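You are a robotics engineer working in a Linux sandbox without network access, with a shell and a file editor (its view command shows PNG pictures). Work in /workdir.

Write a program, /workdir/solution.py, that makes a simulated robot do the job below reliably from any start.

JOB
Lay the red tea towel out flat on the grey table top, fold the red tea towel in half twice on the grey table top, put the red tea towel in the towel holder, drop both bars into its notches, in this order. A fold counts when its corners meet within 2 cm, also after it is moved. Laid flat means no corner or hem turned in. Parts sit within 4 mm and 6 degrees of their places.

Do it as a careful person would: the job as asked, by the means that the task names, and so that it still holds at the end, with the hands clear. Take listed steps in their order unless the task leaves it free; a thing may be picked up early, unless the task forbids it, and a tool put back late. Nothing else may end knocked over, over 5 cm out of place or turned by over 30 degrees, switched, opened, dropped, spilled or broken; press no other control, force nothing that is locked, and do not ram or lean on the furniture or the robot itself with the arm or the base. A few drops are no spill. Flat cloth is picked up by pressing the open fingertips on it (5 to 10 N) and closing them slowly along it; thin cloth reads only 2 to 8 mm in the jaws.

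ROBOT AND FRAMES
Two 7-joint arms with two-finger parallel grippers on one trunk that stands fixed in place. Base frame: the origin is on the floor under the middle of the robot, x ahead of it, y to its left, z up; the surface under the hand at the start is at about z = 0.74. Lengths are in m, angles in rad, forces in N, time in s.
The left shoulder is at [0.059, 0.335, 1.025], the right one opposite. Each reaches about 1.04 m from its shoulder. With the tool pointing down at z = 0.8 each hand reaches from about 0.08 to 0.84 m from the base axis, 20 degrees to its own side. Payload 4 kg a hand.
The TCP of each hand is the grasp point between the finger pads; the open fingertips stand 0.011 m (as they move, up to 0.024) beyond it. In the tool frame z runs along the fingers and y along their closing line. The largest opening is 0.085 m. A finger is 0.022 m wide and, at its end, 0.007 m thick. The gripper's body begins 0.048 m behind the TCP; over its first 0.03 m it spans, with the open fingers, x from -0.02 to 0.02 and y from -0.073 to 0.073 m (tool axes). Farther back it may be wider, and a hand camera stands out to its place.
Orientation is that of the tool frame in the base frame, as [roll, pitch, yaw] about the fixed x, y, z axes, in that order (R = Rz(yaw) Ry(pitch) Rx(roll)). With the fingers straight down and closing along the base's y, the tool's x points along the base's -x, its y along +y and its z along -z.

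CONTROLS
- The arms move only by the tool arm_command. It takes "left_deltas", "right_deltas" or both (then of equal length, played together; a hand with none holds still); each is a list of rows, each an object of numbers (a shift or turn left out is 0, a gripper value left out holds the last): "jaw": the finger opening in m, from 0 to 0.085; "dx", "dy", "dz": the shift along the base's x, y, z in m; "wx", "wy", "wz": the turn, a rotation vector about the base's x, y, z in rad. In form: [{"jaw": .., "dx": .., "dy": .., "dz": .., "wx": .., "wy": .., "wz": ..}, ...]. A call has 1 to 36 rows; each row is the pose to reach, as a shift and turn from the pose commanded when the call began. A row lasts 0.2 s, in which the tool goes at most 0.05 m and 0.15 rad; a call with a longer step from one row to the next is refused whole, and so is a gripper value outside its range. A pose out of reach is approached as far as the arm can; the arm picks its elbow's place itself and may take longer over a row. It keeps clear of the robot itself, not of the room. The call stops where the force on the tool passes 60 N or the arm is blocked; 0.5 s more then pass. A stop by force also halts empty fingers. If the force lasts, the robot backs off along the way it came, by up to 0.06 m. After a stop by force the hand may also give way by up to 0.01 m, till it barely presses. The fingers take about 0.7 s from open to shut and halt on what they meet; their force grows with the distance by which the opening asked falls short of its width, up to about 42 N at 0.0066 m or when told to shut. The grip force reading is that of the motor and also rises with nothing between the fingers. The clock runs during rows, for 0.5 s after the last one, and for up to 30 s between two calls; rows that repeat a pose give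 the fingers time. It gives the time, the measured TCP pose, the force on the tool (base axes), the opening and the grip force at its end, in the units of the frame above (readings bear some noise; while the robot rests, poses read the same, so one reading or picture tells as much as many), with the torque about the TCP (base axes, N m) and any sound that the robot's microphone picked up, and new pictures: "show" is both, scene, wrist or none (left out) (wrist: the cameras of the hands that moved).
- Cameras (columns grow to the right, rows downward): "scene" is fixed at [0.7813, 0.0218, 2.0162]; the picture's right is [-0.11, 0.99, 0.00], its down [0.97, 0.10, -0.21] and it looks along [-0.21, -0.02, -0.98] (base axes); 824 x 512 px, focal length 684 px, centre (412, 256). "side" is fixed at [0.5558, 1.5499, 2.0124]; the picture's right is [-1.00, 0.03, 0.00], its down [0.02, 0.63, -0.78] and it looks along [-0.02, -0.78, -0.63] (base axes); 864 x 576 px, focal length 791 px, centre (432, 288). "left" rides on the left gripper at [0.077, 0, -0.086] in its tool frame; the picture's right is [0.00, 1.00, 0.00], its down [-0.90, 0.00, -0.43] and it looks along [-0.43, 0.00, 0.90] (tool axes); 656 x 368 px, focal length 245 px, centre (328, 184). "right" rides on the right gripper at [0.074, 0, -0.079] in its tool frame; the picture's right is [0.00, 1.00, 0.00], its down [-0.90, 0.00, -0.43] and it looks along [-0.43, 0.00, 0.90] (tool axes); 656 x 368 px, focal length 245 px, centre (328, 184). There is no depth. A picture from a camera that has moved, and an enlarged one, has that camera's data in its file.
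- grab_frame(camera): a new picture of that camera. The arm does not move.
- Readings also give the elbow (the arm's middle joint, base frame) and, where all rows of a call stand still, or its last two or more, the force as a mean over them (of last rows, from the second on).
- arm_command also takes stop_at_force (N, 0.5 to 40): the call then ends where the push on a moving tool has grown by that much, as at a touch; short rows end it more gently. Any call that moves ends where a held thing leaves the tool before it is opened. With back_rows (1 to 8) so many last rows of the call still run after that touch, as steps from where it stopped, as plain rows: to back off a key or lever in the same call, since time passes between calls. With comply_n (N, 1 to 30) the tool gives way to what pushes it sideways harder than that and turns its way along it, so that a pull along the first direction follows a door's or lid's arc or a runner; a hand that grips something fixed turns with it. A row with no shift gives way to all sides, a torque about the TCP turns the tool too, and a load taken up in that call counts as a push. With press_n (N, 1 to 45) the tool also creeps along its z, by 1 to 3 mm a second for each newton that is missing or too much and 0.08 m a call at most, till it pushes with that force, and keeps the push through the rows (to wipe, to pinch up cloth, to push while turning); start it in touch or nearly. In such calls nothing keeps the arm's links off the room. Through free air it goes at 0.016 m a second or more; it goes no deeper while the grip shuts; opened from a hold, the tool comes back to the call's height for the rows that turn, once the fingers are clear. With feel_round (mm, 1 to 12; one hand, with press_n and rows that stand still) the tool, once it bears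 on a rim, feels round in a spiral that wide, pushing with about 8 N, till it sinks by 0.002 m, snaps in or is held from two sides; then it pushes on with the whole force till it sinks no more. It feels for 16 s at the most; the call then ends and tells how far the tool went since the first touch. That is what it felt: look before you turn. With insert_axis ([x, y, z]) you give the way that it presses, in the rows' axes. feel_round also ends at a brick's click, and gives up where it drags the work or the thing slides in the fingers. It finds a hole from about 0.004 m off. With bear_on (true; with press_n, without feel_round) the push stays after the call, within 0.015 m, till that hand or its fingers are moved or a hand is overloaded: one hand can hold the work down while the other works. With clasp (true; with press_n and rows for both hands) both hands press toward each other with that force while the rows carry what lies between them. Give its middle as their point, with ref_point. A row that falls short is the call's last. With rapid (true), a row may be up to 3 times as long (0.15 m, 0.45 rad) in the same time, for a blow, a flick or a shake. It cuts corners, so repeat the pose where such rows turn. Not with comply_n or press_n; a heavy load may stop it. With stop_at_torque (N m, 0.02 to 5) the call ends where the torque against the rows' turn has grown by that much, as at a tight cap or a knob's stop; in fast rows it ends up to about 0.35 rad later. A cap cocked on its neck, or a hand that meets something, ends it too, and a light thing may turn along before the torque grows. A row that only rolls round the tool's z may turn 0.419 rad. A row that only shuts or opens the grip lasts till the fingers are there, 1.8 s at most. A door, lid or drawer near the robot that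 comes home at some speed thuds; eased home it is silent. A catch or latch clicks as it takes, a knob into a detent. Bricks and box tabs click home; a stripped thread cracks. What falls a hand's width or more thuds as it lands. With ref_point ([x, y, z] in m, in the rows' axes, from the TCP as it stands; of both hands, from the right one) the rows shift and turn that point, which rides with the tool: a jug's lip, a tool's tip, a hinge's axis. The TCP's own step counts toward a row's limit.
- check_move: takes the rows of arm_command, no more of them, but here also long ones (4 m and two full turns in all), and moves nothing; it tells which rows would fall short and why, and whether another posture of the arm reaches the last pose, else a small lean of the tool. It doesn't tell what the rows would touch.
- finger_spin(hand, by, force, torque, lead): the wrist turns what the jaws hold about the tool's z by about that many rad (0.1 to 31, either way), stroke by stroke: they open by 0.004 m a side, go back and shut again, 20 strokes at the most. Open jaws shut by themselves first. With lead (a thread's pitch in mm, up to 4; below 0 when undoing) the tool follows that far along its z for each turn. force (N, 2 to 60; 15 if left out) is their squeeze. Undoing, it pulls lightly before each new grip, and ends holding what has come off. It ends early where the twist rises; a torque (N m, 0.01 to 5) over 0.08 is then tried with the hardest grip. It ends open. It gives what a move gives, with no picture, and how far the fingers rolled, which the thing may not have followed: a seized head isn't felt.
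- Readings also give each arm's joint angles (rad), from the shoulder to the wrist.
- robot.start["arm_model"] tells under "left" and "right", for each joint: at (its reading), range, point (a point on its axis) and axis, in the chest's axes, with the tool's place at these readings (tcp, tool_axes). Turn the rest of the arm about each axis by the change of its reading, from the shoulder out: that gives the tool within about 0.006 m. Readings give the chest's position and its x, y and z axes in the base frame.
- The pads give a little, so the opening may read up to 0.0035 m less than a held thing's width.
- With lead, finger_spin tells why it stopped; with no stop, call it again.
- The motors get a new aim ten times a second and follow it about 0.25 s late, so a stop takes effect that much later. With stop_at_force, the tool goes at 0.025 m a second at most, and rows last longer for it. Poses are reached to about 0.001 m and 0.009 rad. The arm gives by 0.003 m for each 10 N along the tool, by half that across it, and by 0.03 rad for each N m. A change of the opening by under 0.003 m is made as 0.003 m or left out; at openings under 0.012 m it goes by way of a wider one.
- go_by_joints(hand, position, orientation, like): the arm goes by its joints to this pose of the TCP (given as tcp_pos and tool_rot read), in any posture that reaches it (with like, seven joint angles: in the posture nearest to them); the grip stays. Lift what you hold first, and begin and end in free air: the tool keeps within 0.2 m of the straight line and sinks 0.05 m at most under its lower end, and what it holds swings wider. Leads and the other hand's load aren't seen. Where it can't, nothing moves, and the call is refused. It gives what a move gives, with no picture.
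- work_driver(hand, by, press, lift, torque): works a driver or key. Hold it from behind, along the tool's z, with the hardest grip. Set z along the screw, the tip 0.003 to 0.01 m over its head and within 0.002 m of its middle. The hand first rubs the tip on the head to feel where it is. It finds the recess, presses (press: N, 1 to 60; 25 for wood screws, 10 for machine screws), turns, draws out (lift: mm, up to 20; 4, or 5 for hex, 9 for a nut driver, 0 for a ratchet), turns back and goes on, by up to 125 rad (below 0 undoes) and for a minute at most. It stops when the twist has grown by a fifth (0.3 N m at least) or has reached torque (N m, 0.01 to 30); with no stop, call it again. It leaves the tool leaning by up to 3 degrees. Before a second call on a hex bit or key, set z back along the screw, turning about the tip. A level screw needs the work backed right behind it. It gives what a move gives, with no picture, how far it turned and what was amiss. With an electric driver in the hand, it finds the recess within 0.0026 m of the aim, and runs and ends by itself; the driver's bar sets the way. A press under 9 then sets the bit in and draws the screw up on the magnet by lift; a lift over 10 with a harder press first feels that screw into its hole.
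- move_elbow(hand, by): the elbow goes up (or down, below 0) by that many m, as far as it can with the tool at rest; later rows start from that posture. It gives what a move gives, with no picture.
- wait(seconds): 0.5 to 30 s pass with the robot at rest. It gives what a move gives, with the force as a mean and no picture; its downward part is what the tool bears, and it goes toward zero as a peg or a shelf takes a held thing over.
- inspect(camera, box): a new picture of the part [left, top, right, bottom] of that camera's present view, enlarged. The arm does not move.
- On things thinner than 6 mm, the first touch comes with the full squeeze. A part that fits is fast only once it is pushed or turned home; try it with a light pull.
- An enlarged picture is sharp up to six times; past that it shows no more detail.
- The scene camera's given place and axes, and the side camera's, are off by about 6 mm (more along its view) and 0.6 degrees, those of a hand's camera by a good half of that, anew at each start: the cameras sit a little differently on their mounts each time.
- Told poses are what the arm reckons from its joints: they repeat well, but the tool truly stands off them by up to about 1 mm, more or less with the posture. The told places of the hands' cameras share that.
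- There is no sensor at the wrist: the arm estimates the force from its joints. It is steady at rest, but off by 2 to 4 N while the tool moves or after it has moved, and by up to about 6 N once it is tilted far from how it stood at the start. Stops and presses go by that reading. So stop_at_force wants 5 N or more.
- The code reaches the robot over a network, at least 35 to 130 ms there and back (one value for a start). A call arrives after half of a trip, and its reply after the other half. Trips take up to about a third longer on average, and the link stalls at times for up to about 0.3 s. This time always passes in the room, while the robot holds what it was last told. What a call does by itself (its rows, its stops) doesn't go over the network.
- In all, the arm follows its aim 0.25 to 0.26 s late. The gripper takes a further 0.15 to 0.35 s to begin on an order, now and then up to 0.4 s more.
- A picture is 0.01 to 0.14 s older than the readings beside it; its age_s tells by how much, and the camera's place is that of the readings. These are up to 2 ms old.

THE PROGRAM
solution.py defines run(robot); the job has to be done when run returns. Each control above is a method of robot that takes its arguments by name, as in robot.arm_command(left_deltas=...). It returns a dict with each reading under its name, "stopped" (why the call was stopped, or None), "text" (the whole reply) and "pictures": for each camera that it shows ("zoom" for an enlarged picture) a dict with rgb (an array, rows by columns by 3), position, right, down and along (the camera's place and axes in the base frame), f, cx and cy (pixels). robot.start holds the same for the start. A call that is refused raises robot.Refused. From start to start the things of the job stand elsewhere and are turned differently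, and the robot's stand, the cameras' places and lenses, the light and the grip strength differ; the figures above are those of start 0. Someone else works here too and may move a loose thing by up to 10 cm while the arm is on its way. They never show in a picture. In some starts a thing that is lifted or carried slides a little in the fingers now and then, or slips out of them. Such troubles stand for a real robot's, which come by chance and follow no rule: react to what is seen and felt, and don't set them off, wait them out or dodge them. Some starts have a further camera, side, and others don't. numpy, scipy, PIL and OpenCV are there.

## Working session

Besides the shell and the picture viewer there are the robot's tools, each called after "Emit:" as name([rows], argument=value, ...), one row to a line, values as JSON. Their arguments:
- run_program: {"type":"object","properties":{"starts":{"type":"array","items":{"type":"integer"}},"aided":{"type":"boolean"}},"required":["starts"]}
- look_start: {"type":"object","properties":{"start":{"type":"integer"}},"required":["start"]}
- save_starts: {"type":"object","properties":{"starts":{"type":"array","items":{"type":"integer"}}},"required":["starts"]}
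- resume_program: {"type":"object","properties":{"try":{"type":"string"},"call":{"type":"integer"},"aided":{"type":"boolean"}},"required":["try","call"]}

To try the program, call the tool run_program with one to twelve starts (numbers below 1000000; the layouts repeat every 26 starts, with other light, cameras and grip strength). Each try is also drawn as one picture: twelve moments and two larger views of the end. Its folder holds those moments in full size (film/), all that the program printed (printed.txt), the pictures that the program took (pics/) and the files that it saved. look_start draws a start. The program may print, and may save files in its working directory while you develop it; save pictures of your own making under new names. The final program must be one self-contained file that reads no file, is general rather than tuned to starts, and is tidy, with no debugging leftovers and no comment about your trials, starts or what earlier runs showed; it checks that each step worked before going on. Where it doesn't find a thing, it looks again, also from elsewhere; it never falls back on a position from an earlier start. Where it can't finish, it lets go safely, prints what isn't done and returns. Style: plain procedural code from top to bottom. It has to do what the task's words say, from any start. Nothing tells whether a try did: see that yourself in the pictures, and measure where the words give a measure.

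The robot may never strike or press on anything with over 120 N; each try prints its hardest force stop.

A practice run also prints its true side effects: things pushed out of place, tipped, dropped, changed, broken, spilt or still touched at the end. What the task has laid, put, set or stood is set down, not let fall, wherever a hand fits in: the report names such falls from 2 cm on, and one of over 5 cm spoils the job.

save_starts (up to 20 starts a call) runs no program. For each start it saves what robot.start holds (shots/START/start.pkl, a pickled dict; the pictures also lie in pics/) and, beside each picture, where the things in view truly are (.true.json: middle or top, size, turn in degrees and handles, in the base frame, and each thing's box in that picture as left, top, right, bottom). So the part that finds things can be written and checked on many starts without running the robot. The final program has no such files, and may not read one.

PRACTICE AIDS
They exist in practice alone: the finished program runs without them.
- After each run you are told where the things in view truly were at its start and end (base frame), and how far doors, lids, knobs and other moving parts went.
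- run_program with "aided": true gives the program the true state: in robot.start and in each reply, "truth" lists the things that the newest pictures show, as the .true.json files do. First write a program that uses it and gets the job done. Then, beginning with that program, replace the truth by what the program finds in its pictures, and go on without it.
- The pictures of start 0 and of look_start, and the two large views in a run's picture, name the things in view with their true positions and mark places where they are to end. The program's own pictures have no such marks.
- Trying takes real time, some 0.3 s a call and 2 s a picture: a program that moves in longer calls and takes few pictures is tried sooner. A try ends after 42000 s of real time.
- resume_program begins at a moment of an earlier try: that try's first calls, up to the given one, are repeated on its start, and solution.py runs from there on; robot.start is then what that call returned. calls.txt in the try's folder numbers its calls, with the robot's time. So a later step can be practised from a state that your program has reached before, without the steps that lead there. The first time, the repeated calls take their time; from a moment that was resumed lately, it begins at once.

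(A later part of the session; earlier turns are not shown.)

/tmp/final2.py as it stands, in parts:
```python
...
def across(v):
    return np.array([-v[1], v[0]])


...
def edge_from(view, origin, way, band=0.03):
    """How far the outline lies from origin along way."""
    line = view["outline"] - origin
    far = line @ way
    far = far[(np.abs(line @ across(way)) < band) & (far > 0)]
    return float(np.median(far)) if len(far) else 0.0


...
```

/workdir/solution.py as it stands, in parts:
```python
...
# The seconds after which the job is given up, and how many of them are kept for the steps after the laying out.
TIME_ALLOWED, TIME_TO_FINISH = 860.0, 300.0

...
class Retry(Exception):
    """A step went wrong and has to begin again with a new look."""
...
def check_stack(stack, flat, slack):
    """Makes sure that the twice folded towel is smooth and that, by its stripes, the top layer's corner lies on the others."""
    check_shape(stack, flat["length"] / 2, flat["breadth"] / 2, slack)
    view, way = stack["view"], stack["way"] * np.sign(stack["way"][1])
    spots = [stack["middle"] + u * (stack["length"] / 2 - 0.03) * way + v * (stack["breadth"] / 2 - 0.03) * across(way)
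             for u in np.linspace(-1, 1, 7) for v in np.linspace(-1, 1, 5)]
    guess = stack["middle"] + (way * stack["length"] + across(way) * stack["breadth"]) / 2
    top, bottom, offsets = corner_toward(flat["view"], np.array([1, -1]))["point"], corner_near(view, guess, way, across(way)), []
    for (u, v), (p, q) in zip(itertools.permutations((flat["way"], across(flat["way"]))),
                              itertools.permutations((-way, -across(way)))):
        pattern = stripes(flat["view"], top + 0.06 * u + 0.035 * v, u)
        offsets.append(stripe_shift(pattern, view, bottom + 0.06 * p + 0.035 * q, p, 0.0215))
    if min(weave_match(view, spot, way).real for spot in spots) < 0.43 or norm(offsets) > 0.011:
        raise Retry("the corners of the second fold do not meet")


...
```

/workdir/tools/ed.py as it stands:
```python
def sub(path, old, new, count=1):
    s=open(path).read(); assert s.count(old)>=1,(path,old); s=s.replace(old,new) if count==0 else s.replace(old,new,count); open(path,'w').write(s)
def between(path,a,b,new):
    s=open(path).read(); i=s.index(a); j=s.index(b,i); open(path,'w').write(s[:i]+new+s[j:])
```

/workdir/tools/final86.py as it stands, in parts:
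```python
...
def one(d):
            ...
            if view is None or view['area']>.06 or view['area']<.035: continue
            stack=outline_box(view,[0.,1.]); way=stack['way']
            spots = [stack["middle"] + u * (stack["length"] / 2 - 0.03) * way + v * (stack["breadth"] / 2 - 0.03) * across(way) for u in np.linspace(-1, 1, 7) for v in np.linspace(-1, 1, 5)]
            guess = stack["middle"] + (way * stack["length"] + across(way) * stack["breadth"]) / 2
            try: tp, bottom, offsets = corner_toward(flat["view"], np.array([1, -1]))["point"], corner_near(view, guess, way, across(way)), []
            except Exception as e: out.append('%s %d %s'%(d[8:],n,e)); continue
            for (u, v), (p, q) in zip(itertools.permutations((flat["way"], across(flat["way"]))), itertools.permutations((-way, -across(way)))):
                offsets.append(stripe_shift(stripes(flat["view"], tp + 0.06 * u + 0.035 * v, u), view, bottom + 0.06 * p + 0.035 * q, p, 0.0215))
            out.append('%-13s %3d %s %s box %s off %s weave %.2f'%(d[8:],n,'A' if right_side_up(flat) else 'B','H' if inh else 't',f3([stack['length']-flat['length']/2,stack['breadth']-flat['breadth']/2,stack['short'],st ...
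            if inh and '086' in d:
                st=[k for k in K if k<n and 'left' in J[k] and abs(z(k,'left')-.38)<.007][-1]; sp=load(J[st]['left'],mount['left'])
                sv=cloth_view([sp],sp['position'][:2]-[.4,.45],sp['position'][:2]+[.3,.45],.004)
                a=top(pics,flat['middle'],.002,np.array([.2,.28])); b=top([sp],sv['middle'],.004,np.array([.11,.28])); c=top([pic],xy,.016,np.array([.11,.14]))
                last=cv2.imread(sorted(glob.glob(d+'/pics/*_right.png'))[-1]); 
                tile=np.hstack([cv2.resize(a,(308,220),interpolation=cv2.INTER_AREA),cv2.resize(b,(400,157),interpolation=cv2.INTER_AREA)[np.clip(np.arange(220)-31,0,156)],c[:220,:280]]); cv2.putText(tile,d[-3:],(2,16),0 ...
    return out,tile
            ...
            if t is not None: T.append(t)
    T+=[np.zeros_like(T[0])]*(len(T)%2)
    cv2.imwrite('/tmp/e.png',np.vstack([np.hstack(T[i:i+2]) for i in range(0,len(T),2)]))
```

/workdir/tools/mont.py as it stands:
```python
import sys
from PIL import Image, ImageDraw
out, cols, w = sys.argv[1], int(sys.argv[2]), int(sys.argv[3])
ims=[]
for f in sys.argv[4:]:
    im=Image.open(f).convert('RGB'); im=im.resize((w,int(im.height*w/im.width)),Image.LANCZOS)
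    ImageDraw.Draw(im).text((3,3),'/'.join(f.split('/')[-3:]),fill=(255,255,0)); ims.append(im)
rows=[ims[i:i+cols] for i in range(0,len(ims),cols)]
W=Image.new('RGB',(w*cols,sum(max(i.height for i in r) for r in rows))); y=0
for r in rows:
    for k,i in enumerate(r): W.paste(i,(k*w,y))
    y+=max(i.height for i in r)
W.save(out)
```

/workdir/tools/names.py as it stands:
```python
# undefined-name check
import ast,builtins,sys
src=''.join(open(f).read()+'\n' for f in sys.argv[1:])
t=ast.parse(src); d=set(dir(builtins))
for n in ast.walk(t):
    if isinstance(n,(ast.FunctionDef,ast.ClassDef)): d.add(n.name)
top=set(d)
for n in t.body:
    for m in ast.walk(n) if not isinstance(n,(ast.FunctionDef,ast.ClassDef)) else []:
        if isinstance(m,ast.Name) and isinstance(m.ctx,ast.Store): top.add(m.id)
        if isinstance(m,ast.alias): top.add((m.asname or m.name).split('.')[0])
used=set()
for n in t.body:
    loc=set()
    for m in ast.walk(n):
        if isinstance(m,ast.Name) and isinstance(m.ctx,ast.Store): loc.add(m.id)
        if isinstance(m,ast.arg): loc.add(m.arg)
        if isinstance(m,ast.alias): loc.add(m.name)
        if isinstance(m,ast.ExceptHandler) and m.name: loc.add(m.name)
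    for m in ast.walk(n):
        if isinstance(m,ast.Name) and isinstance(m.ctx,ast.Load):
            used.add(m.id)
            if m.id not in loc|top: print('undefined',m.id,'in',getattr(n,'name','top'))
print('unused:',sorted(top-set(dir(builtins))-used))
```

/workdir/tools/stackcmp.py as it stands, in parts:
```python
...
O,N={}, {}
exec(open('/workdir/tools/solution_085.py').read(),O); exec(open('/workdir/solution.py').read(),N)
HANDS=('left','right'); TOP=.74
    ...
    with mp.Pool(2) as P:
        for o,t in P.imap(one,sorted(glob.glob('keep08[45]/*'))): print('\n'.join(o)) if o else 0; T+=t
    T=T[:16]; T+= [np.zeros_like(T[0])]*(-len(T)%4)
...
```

View /tmp/e.png

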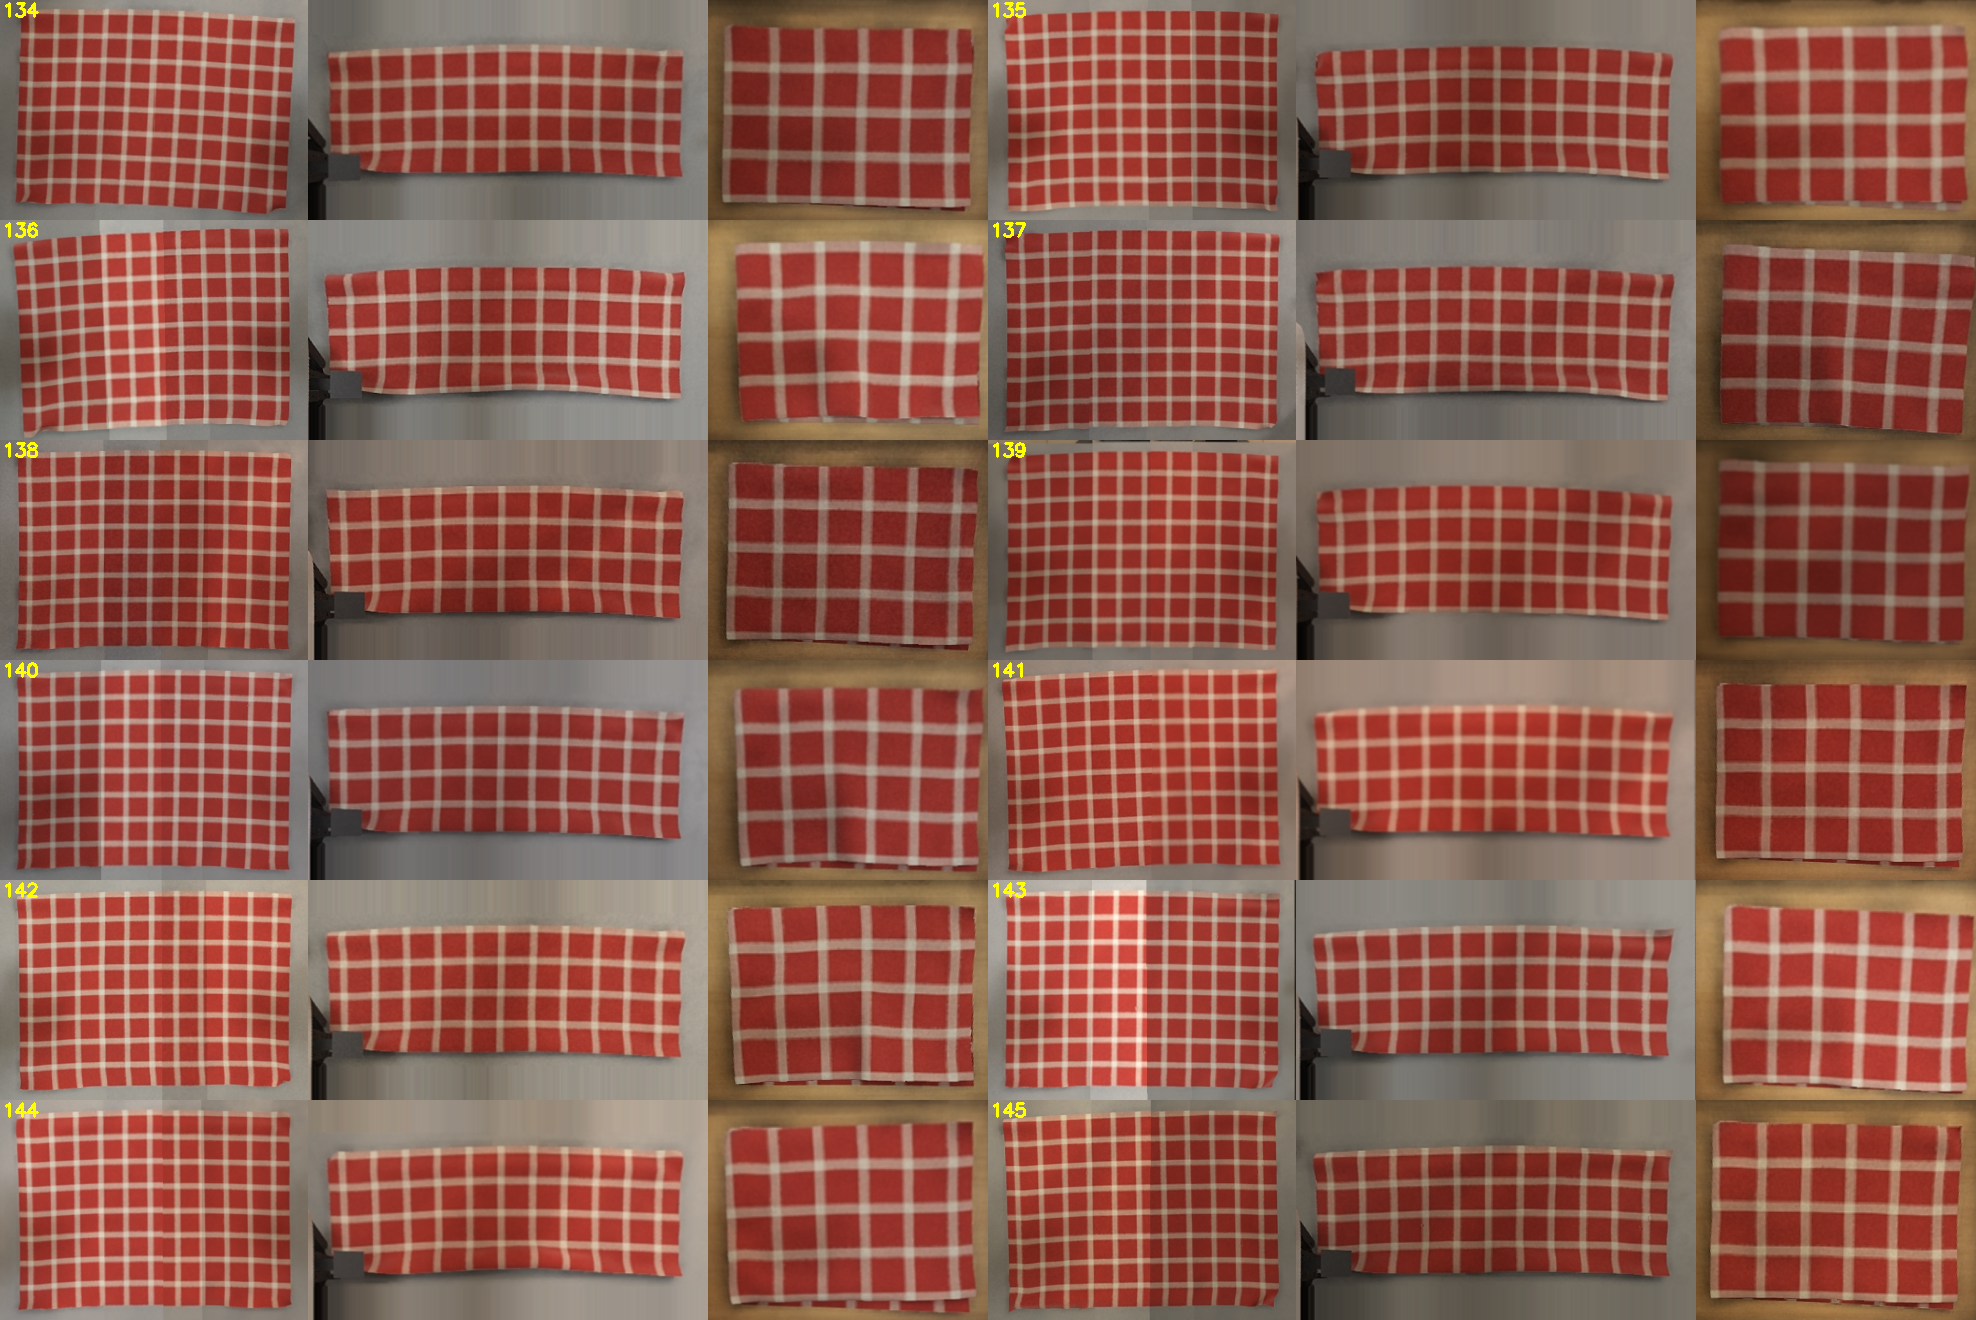

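```bash
cd /workdir; python3 - <<'E'
s=open('tools/final86.py').read()
s=s.replace("            out.append('%-13s %3d","""            e=stack['middle']+way*(stack['length']/2-.03); wide=sum(edge_from(view,e,k*across(way),.015) for k in (1,-1))-flat['breadth']/2
            out.append('open end %5.1f  '%(wide*1000)+'%-13s %3d""").replace("if inh and '086' in d:","if 0:").replace("    T+=[np.zeros_like","    sys.exit()\n    T+=[np.zeros_like")
open('tools/final86b.py','w').write(s)
E
python3 tools/final86b.py | grep " A [Ht] " | cut -c1-75 | sort -k7,7 -k4,4 -s
```

```text
open end   0.6  084_start20   405 A H box [-4.6 -7.4  8.2  6.6] off [ 1. -3
open end   5.1  084_start21   270 A H box [0.1 1.2 5.6 3.5] off [7.  9.5] w
open end   6.2  084_start22   148 A H box [-1.3  2.9  3.5  3.8] off [6.5 2.
open end   9.8  084_start23   135 A H box [3.3 2.5 5.3 4.5] off [ 1.5 -1.5]
open end  12.6  084_start24   141 A H box [1.3 5.5 5.7 5.3] off [6.5 0.5] w
open end   7.4  084_start53   125 A H box [-4.5 -1.5 10.6  6. ] off [ 4.5 -
open end   3.0  084_start57   190 A H box [-7.   0.5  6.3  7.3] off [-0.5  
open end  11.6  084_start60   130 A H box [-1.1  2.9  6.2  5.4] off [ 3.  -
open end  -1.0  084_start84   123 A H box [-3.6 -2.   2.2  3.9] off [-1.  0
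open end   4.5  085_start122  149 A H box [-4.3  1.2  6.4  4.1] off [ 3. -2
open end   5.6  085_start123  143 A H box [-5.2 -0.9 12.6  5.2] off [ 0.  -
open end   1.9  085_start125  125 A H box [-0.  -1.   3.3  2.9] off [ 3.5 -
open end   5.0  085_start127  123 A H box [ 0.3 -0.4  4.5  3.4] off [2.  1.
open end  -0.1  085_start132  134 A H box [-1.6 -2.2  4.4  3. ] off [ 1.  -
open end   2.8  085_start133  188 A H box [-0.9 -1.   2.8  3. ] off [ 2.5 -
open end   1.8  086_start134  179 A H box [-1.4 -1.6  4.6  2.8] off [3.5 1.
open end   5.5  086_start135  135 A H box [-2.2  0.9  3.8  4.3] off [ 1.5 -
open end   2.5  086_start136  133 A H box [-4.4  2.   5.   4.6] off [3. 9.]
open end  -1.7  086_start137  217 A H box [-1.3 -2.2  3.8  4.1] off [ 0.  -
open end   2.4  086_start138  220 A H box [-1.3 -1.1  3.9  3.1] off [-2.5  
open end  -0.5  086_start139  240 A H box [-0.  -1.5  2.9  3.1] off [-2.5 -
open end   0.4  086_start140  132 A H box [-6.  -0.9  5.6  4.6] off [-0.5 -
open end   3.1  086_start141  142 A H box [-2.3 -1.8  4.8  3.3] off [0.5 2.
open end   2.2  086_start142  134 A H box [-4.9  0.3  5.7  3.7] off [-1. -2
open end  -0.0  086_start143  189 A H box [-2.6 -0.7  4.6  3. ] off [ 1. -1
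open end  11.3  086_start144  155 A H box [-2.3  4.2  6.5  4.9] off [ 0.5 -
open end   5.7  086_start145  178 A H box [-1.   1.5  4.4  3.1] off [2. 7.]
open end  -3.7  084_start20   398 A t box [-4.6 -7.1 11.8  9.7] off [ 4.5 -
open end   4.8  084_start21   158 A t box [0.6 2.6 4.3 4.5] off [10.5  2. ]
open end   8.5  084_start21   262 A t box [-4.2  6.7  9.   7.1] off [ 8.5 1
open end  10.2  084_start22   140 A t box [-4.7  7.8  5.4  4.6] off [3.5 2.
open end  13.7  084_start23   126 A t box [2.7 8.4 7.9 4.3] off [ 1.5 -0.5]
open end  12.9  084_start24   133 A t box [ 1.1 10.   9.9  6.2] off [8.5 0.
open end   7.5  084_start53   117 A t box [-7.5  7.7  4.6  6.8] off [ 0.5 -
open end   0.8  084_start57   182 A t box [-11.9   2.5   7.2   8. ] off [-1
open end  13.4  084_start60   122 A t box [-0.2  7.8  8.6  3.7] off [4.  0.
open end  10.0  084_start67   126 A t box [-4.8  8.2 11.5  6.7] off [ 1. -2
open end   6.7  084_start67   481 A t box [-6.7  1.8  6.5  9.8] off [ 5.5 1
open end  -3.2  084_start84   115 A t box [ 0.4 -1.   3.9  4.8] off [ 1. -2
open end   1.2  085_start122  141 A t box [-11.3   3.5   5.2   8.7] off [ 5
open end   2.7  085_start123  135 A t box [-10.5   5.7   5.1   7.7] off [ 3
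open end  -1.5  085_start125  117 A t box [ 1.1 -1.   2.6  5.2] off [ 5.5 -
open end   6.2  085_start127  114 A t box [2.7 4.5 7.8 2.3] off [4.5 2.5] w
open end   7.3  085_start129  156 A t box [-14.7   8.   14.6  13.1] off [1.
open end   2.7  085_start132  126 A t box [2.1 1.9 6.3 3.8] off [ 2.5 -1.5]
open end   3.1  085_start133  180 A t box [1.5 2.2 4.8 4.8] off [ 4.  -1.5]
open end   5.0  086_start134  171 A t box [0.4 3.1 6.7 3.8] off [5.5 2. ] w
open end   1.8  086_start135  126 A t box [-3.7  1.3  7.1  6.4] off [ 1.5 -
open end   0.5  086_start136  124 A t box [-10.9   3.2   5.3   7.3] off [2.
open end   0.6  086_start137  209 A t box [-10.    2.4   5.7  11.6] off [ 2
open end   3.2  086_start138  213 A t box [1.5 2.2 6.5 2.7] off [-0.5 -0.5]
open end   5.2  086_start139  114 A t box [1.4 2.6 7.4 3.9] off [ 8.5 -8. ]
open end  -2.1  086_start139  232 A t box [2.2 0.  3.8 4.8] off [ 1. -6.] w
open end   0.5  086_start140  124 A t box [-12.4   3.8   4.3   9.1] off [ 2
open end   2.6  086_start141  133 A t box [0.3 2.  7.  3.4] off [2.5 2.5] w
open end   2.1  086_start142  125 A t box [-9.1  3.   8.6  7.4] off [ 0. -1
open end  -0.5  086_start143  181 A t box [-8.6  2.1  8.1  6.6] off [-0.5 -
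open end   7.9  086_start144  147 A t box [-2.2  5.8  7.3  4.8] off [ 2. -2
open end   6.7  086_start145  170 A t box [1.7 5.7 7.4 2.4] off [2. 9.] wea
```

```bash
cd /workdir; python3 - <<'E'
exec(open('tools/ed.py').read())
P='solution.py'
sub(P,'''    view, way = stack["view"], stack["way"] * np.sign(stack["way"][1])
''','''    view, way = stack["view"], stack["way"] * np.sign(stack["way"][1])
    open_end = stack["middle"] + way * (stack["length"] / 2 - 0.03)
    if sum(edge_from(view, open_end, s * across(way), 0.015) for s in (1, -1)) > flat["breadth"] / 2 + slack:
        raise Retry("the halves of the second fold lie askew")
''')
sub(P,'TIME_ALLOWED, TIME_TO_FINISH = 860.0, 300.0','TIME_ALLOWED, TIME_TO_FINISH = 2800.0, 400.0')
E
diff tools/solution_086.py solution.py; python3 -m py_compile solution.py && python3 tools/names.py solution.py
sed -e 's/solution_085/solution_086/' -e 's/keep08\[45\]/keep086/' -e 's/<.006/<.007/g' tools/stackcmp.py > tools/stackcmp86.py; python3 tools/stackcmp86.py
timeout 100 python3 tools/fakesol.py 2>&1 | tail -2
echo "-- file access / leftovers:"; grep -n -i -E "open\(|pickle|imwrite|truth|import (os|sys|time)|debug|trial|earlier run|start [0-9]" solution.py; grep -n "print(" solution.py; grep -n "^#" solution.py | cut -c1-140
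cp solution.py tools/solution_final.py
python3 tools/mont.py /tmp/f.png 4 480 $(for s in runs/086_start*; do ls $s/pics/*_right.png | tail -1; done)
```

```text
42c42
< TIME_ALLOWED, TIME_TO_FINISH = 860.0, 300.0
---
> TIME_ALLOWED, TIME_TO_FINISH = 2800.0, 400.0
1348a1349,1351
>     open_end = stack["middle"] + way * (stack["length"] / 2 - 0.03)
>     if sum(edge_from(view, open_end, s * across(way), 0.015) for s in (1, -1)) > flat["breadth"] / 2 + slack:
>         raise Retry("the halves of the second fold lie askew")
unused: []
086_start134 171 | t [0 3 7 4] ok | t [0 3 7 4] ok
086_start134 179 | H [-1 -2  5  3] ok | H [-1 -2  5  3] ok
086_start135 126 | t [-4  1  7  6] ok | t [-4  1  7  6] ok
086_start135 135 | H [-2  1  4  4] ok | H [-2  1  4  4] ok
086_start136 124 | t [-11   3   5   7] ok | t [-11   3   5   7] ok
086_start136 133 | H [-4  2  5  5] ok | H [-4  2  5  5] ok
086_start137 209 | t [-10   2   6  12] ok | t [-10   2   6  12] ok
086_start137 217 | H [-1 -2  4  4] ok | H [-1 -2  4  4] ok
086_start138 213 | t [2 2 6 3] ok | t [2 2 6 3] ok
086_start138 220 | H [-1 -1  4  3] ok | H [-1 -1  4  3] ok
086_start139 114 | t [1 3 7 4] NO corners | t [1 3 7 4] NO corners
086_start139 232 | t [2 0 4 5] ok | t [2 0 4 5] ok
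086_start139 240 | H [ 0 -1  3  3] ok | H [ 0 -1  3  3] ok
086_start140 124 | t [-12   4   4   9] ok | t [-12   4   4   9] ok
086_start140 132 | H [-6 -1  6  5] ok | H [-6 -1  6  5] ok
086_start141 133 | t [0 2 7 3] ok | t [0 2 7 3] ok
086_start141 142 | H [-2 -2  5  3] ok | H [-2 -2  5  3] ok
086_start142 125 | t [-9  3  9  7] ok | t [-9  3  9  7] ok
086_start142 134 | H [-5  0  6  4] ok | H [-5  0  6  4] ok
086_start143 181 | t [-9  2  8  7] ok | t [-9  2  8  7] ok
086_start143 189 | H [-3 -1  5  3] ok | H [-3 -1  5  3] ok
086_start144 147 | t [-2  6  7  5] ok | t [-2  6  7  5] ok
086_start144 155 | H [-2  4  7  5] ok | H [-2  4  7  5] NO halves 
086_start145 170 | t [2 6 7 2] ok | t [2 6 7 2] ok
086_start145 178 | H [-1  1  4  3] ok | H [-1  1  4  3] ok
(0.628, -0.224) f1: [cam [0.01 0.21 0.37] hid x>-0.095 y<0.059 shown 1.00] see: f2:g36e1 t 4.4
(0.778, -0.124) f1: [cam [0.01 0.21 0.37] hid x>-0.095 y<0.059 shown 1.00] see: f2:g29 t 4.4
-- file access / leftovers:
272:    print("%s at %d s: %s" % (what, S["now"]["time_s"], str(why).split(";")[0]))
1893:        print("The towel lies folded in the holder, and both bars sit in their notches.")
1895:        print("Not done: %s (%s)." % ("; ".join(name for _, name in steps), why))
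12:# The robot. A hand's body is taken as balls (x, y, z, radius), given in the tool's axes from the shut fingertips.
26:# The sizes of the table, the towel and its checks, the holder and a bar, and the part of the room in which they are sought.
33:# The least opening of a firm pinch, how far from its corner the doubled towel is held, and the height of a stroking fingertip.
35:# How high a bar is carried, and the tilt that stands it up from its side.
37:# The second fold: the right hand's swing (ahead, back, height, turn, lean), and the landing (way left, both heights, tilt).
41:# The seconds after which the job is given up, and how many of them are kept for the steps after the laying out.
44:# What is known: the newest readings, each hand's state, the cameras' mounts, and where the table and the holder are.
56:# A picture that defeats a fit is met like any other setback, with a new look.
60:# ---------------------------------------------------------------- geometry
112:# ---------------------------------------------------------------- reach
155:# ---------------------------------------------------------------- the arms' postures
254:# ---------------------------------------------------------------- moving
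384:# ---------------------------------------------------------------- seeing
590:# ---------------------------------------------------------------- finding the table, the holder and the bars
743:# ---------------------------------------------------------------- handling cloth
1246:# ---------------------------------------------------------------- folding
1528:# ---------------------------------------------------------------- the bars
1783:# ---------------------------------------------------------------- the job
```

View /tmp/f.png

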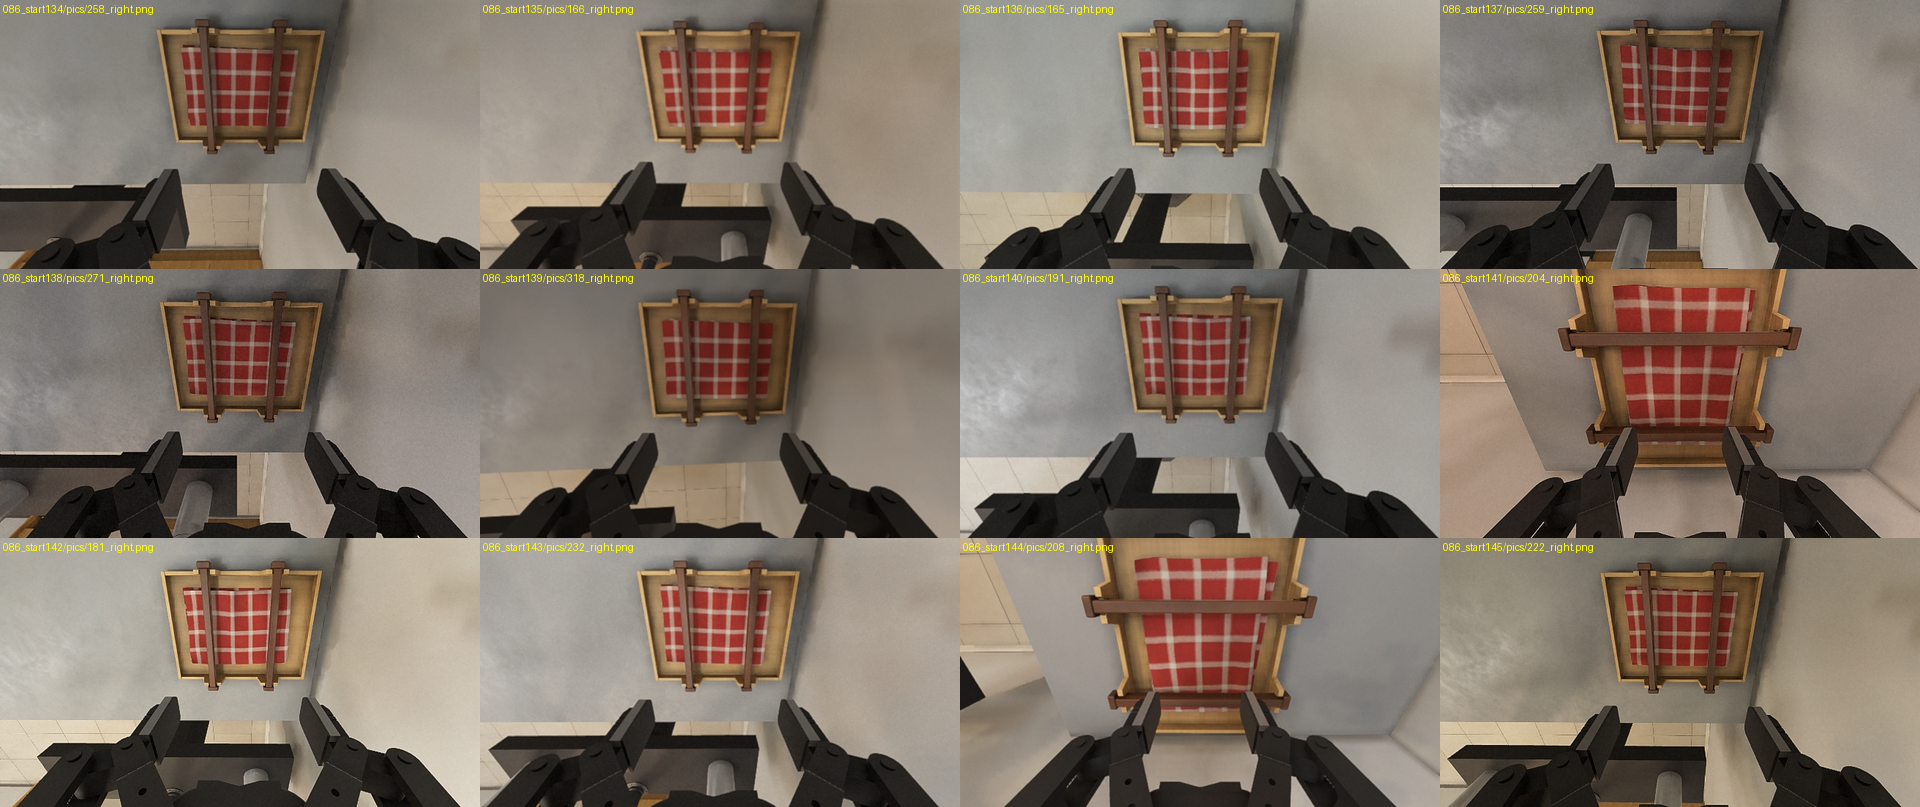

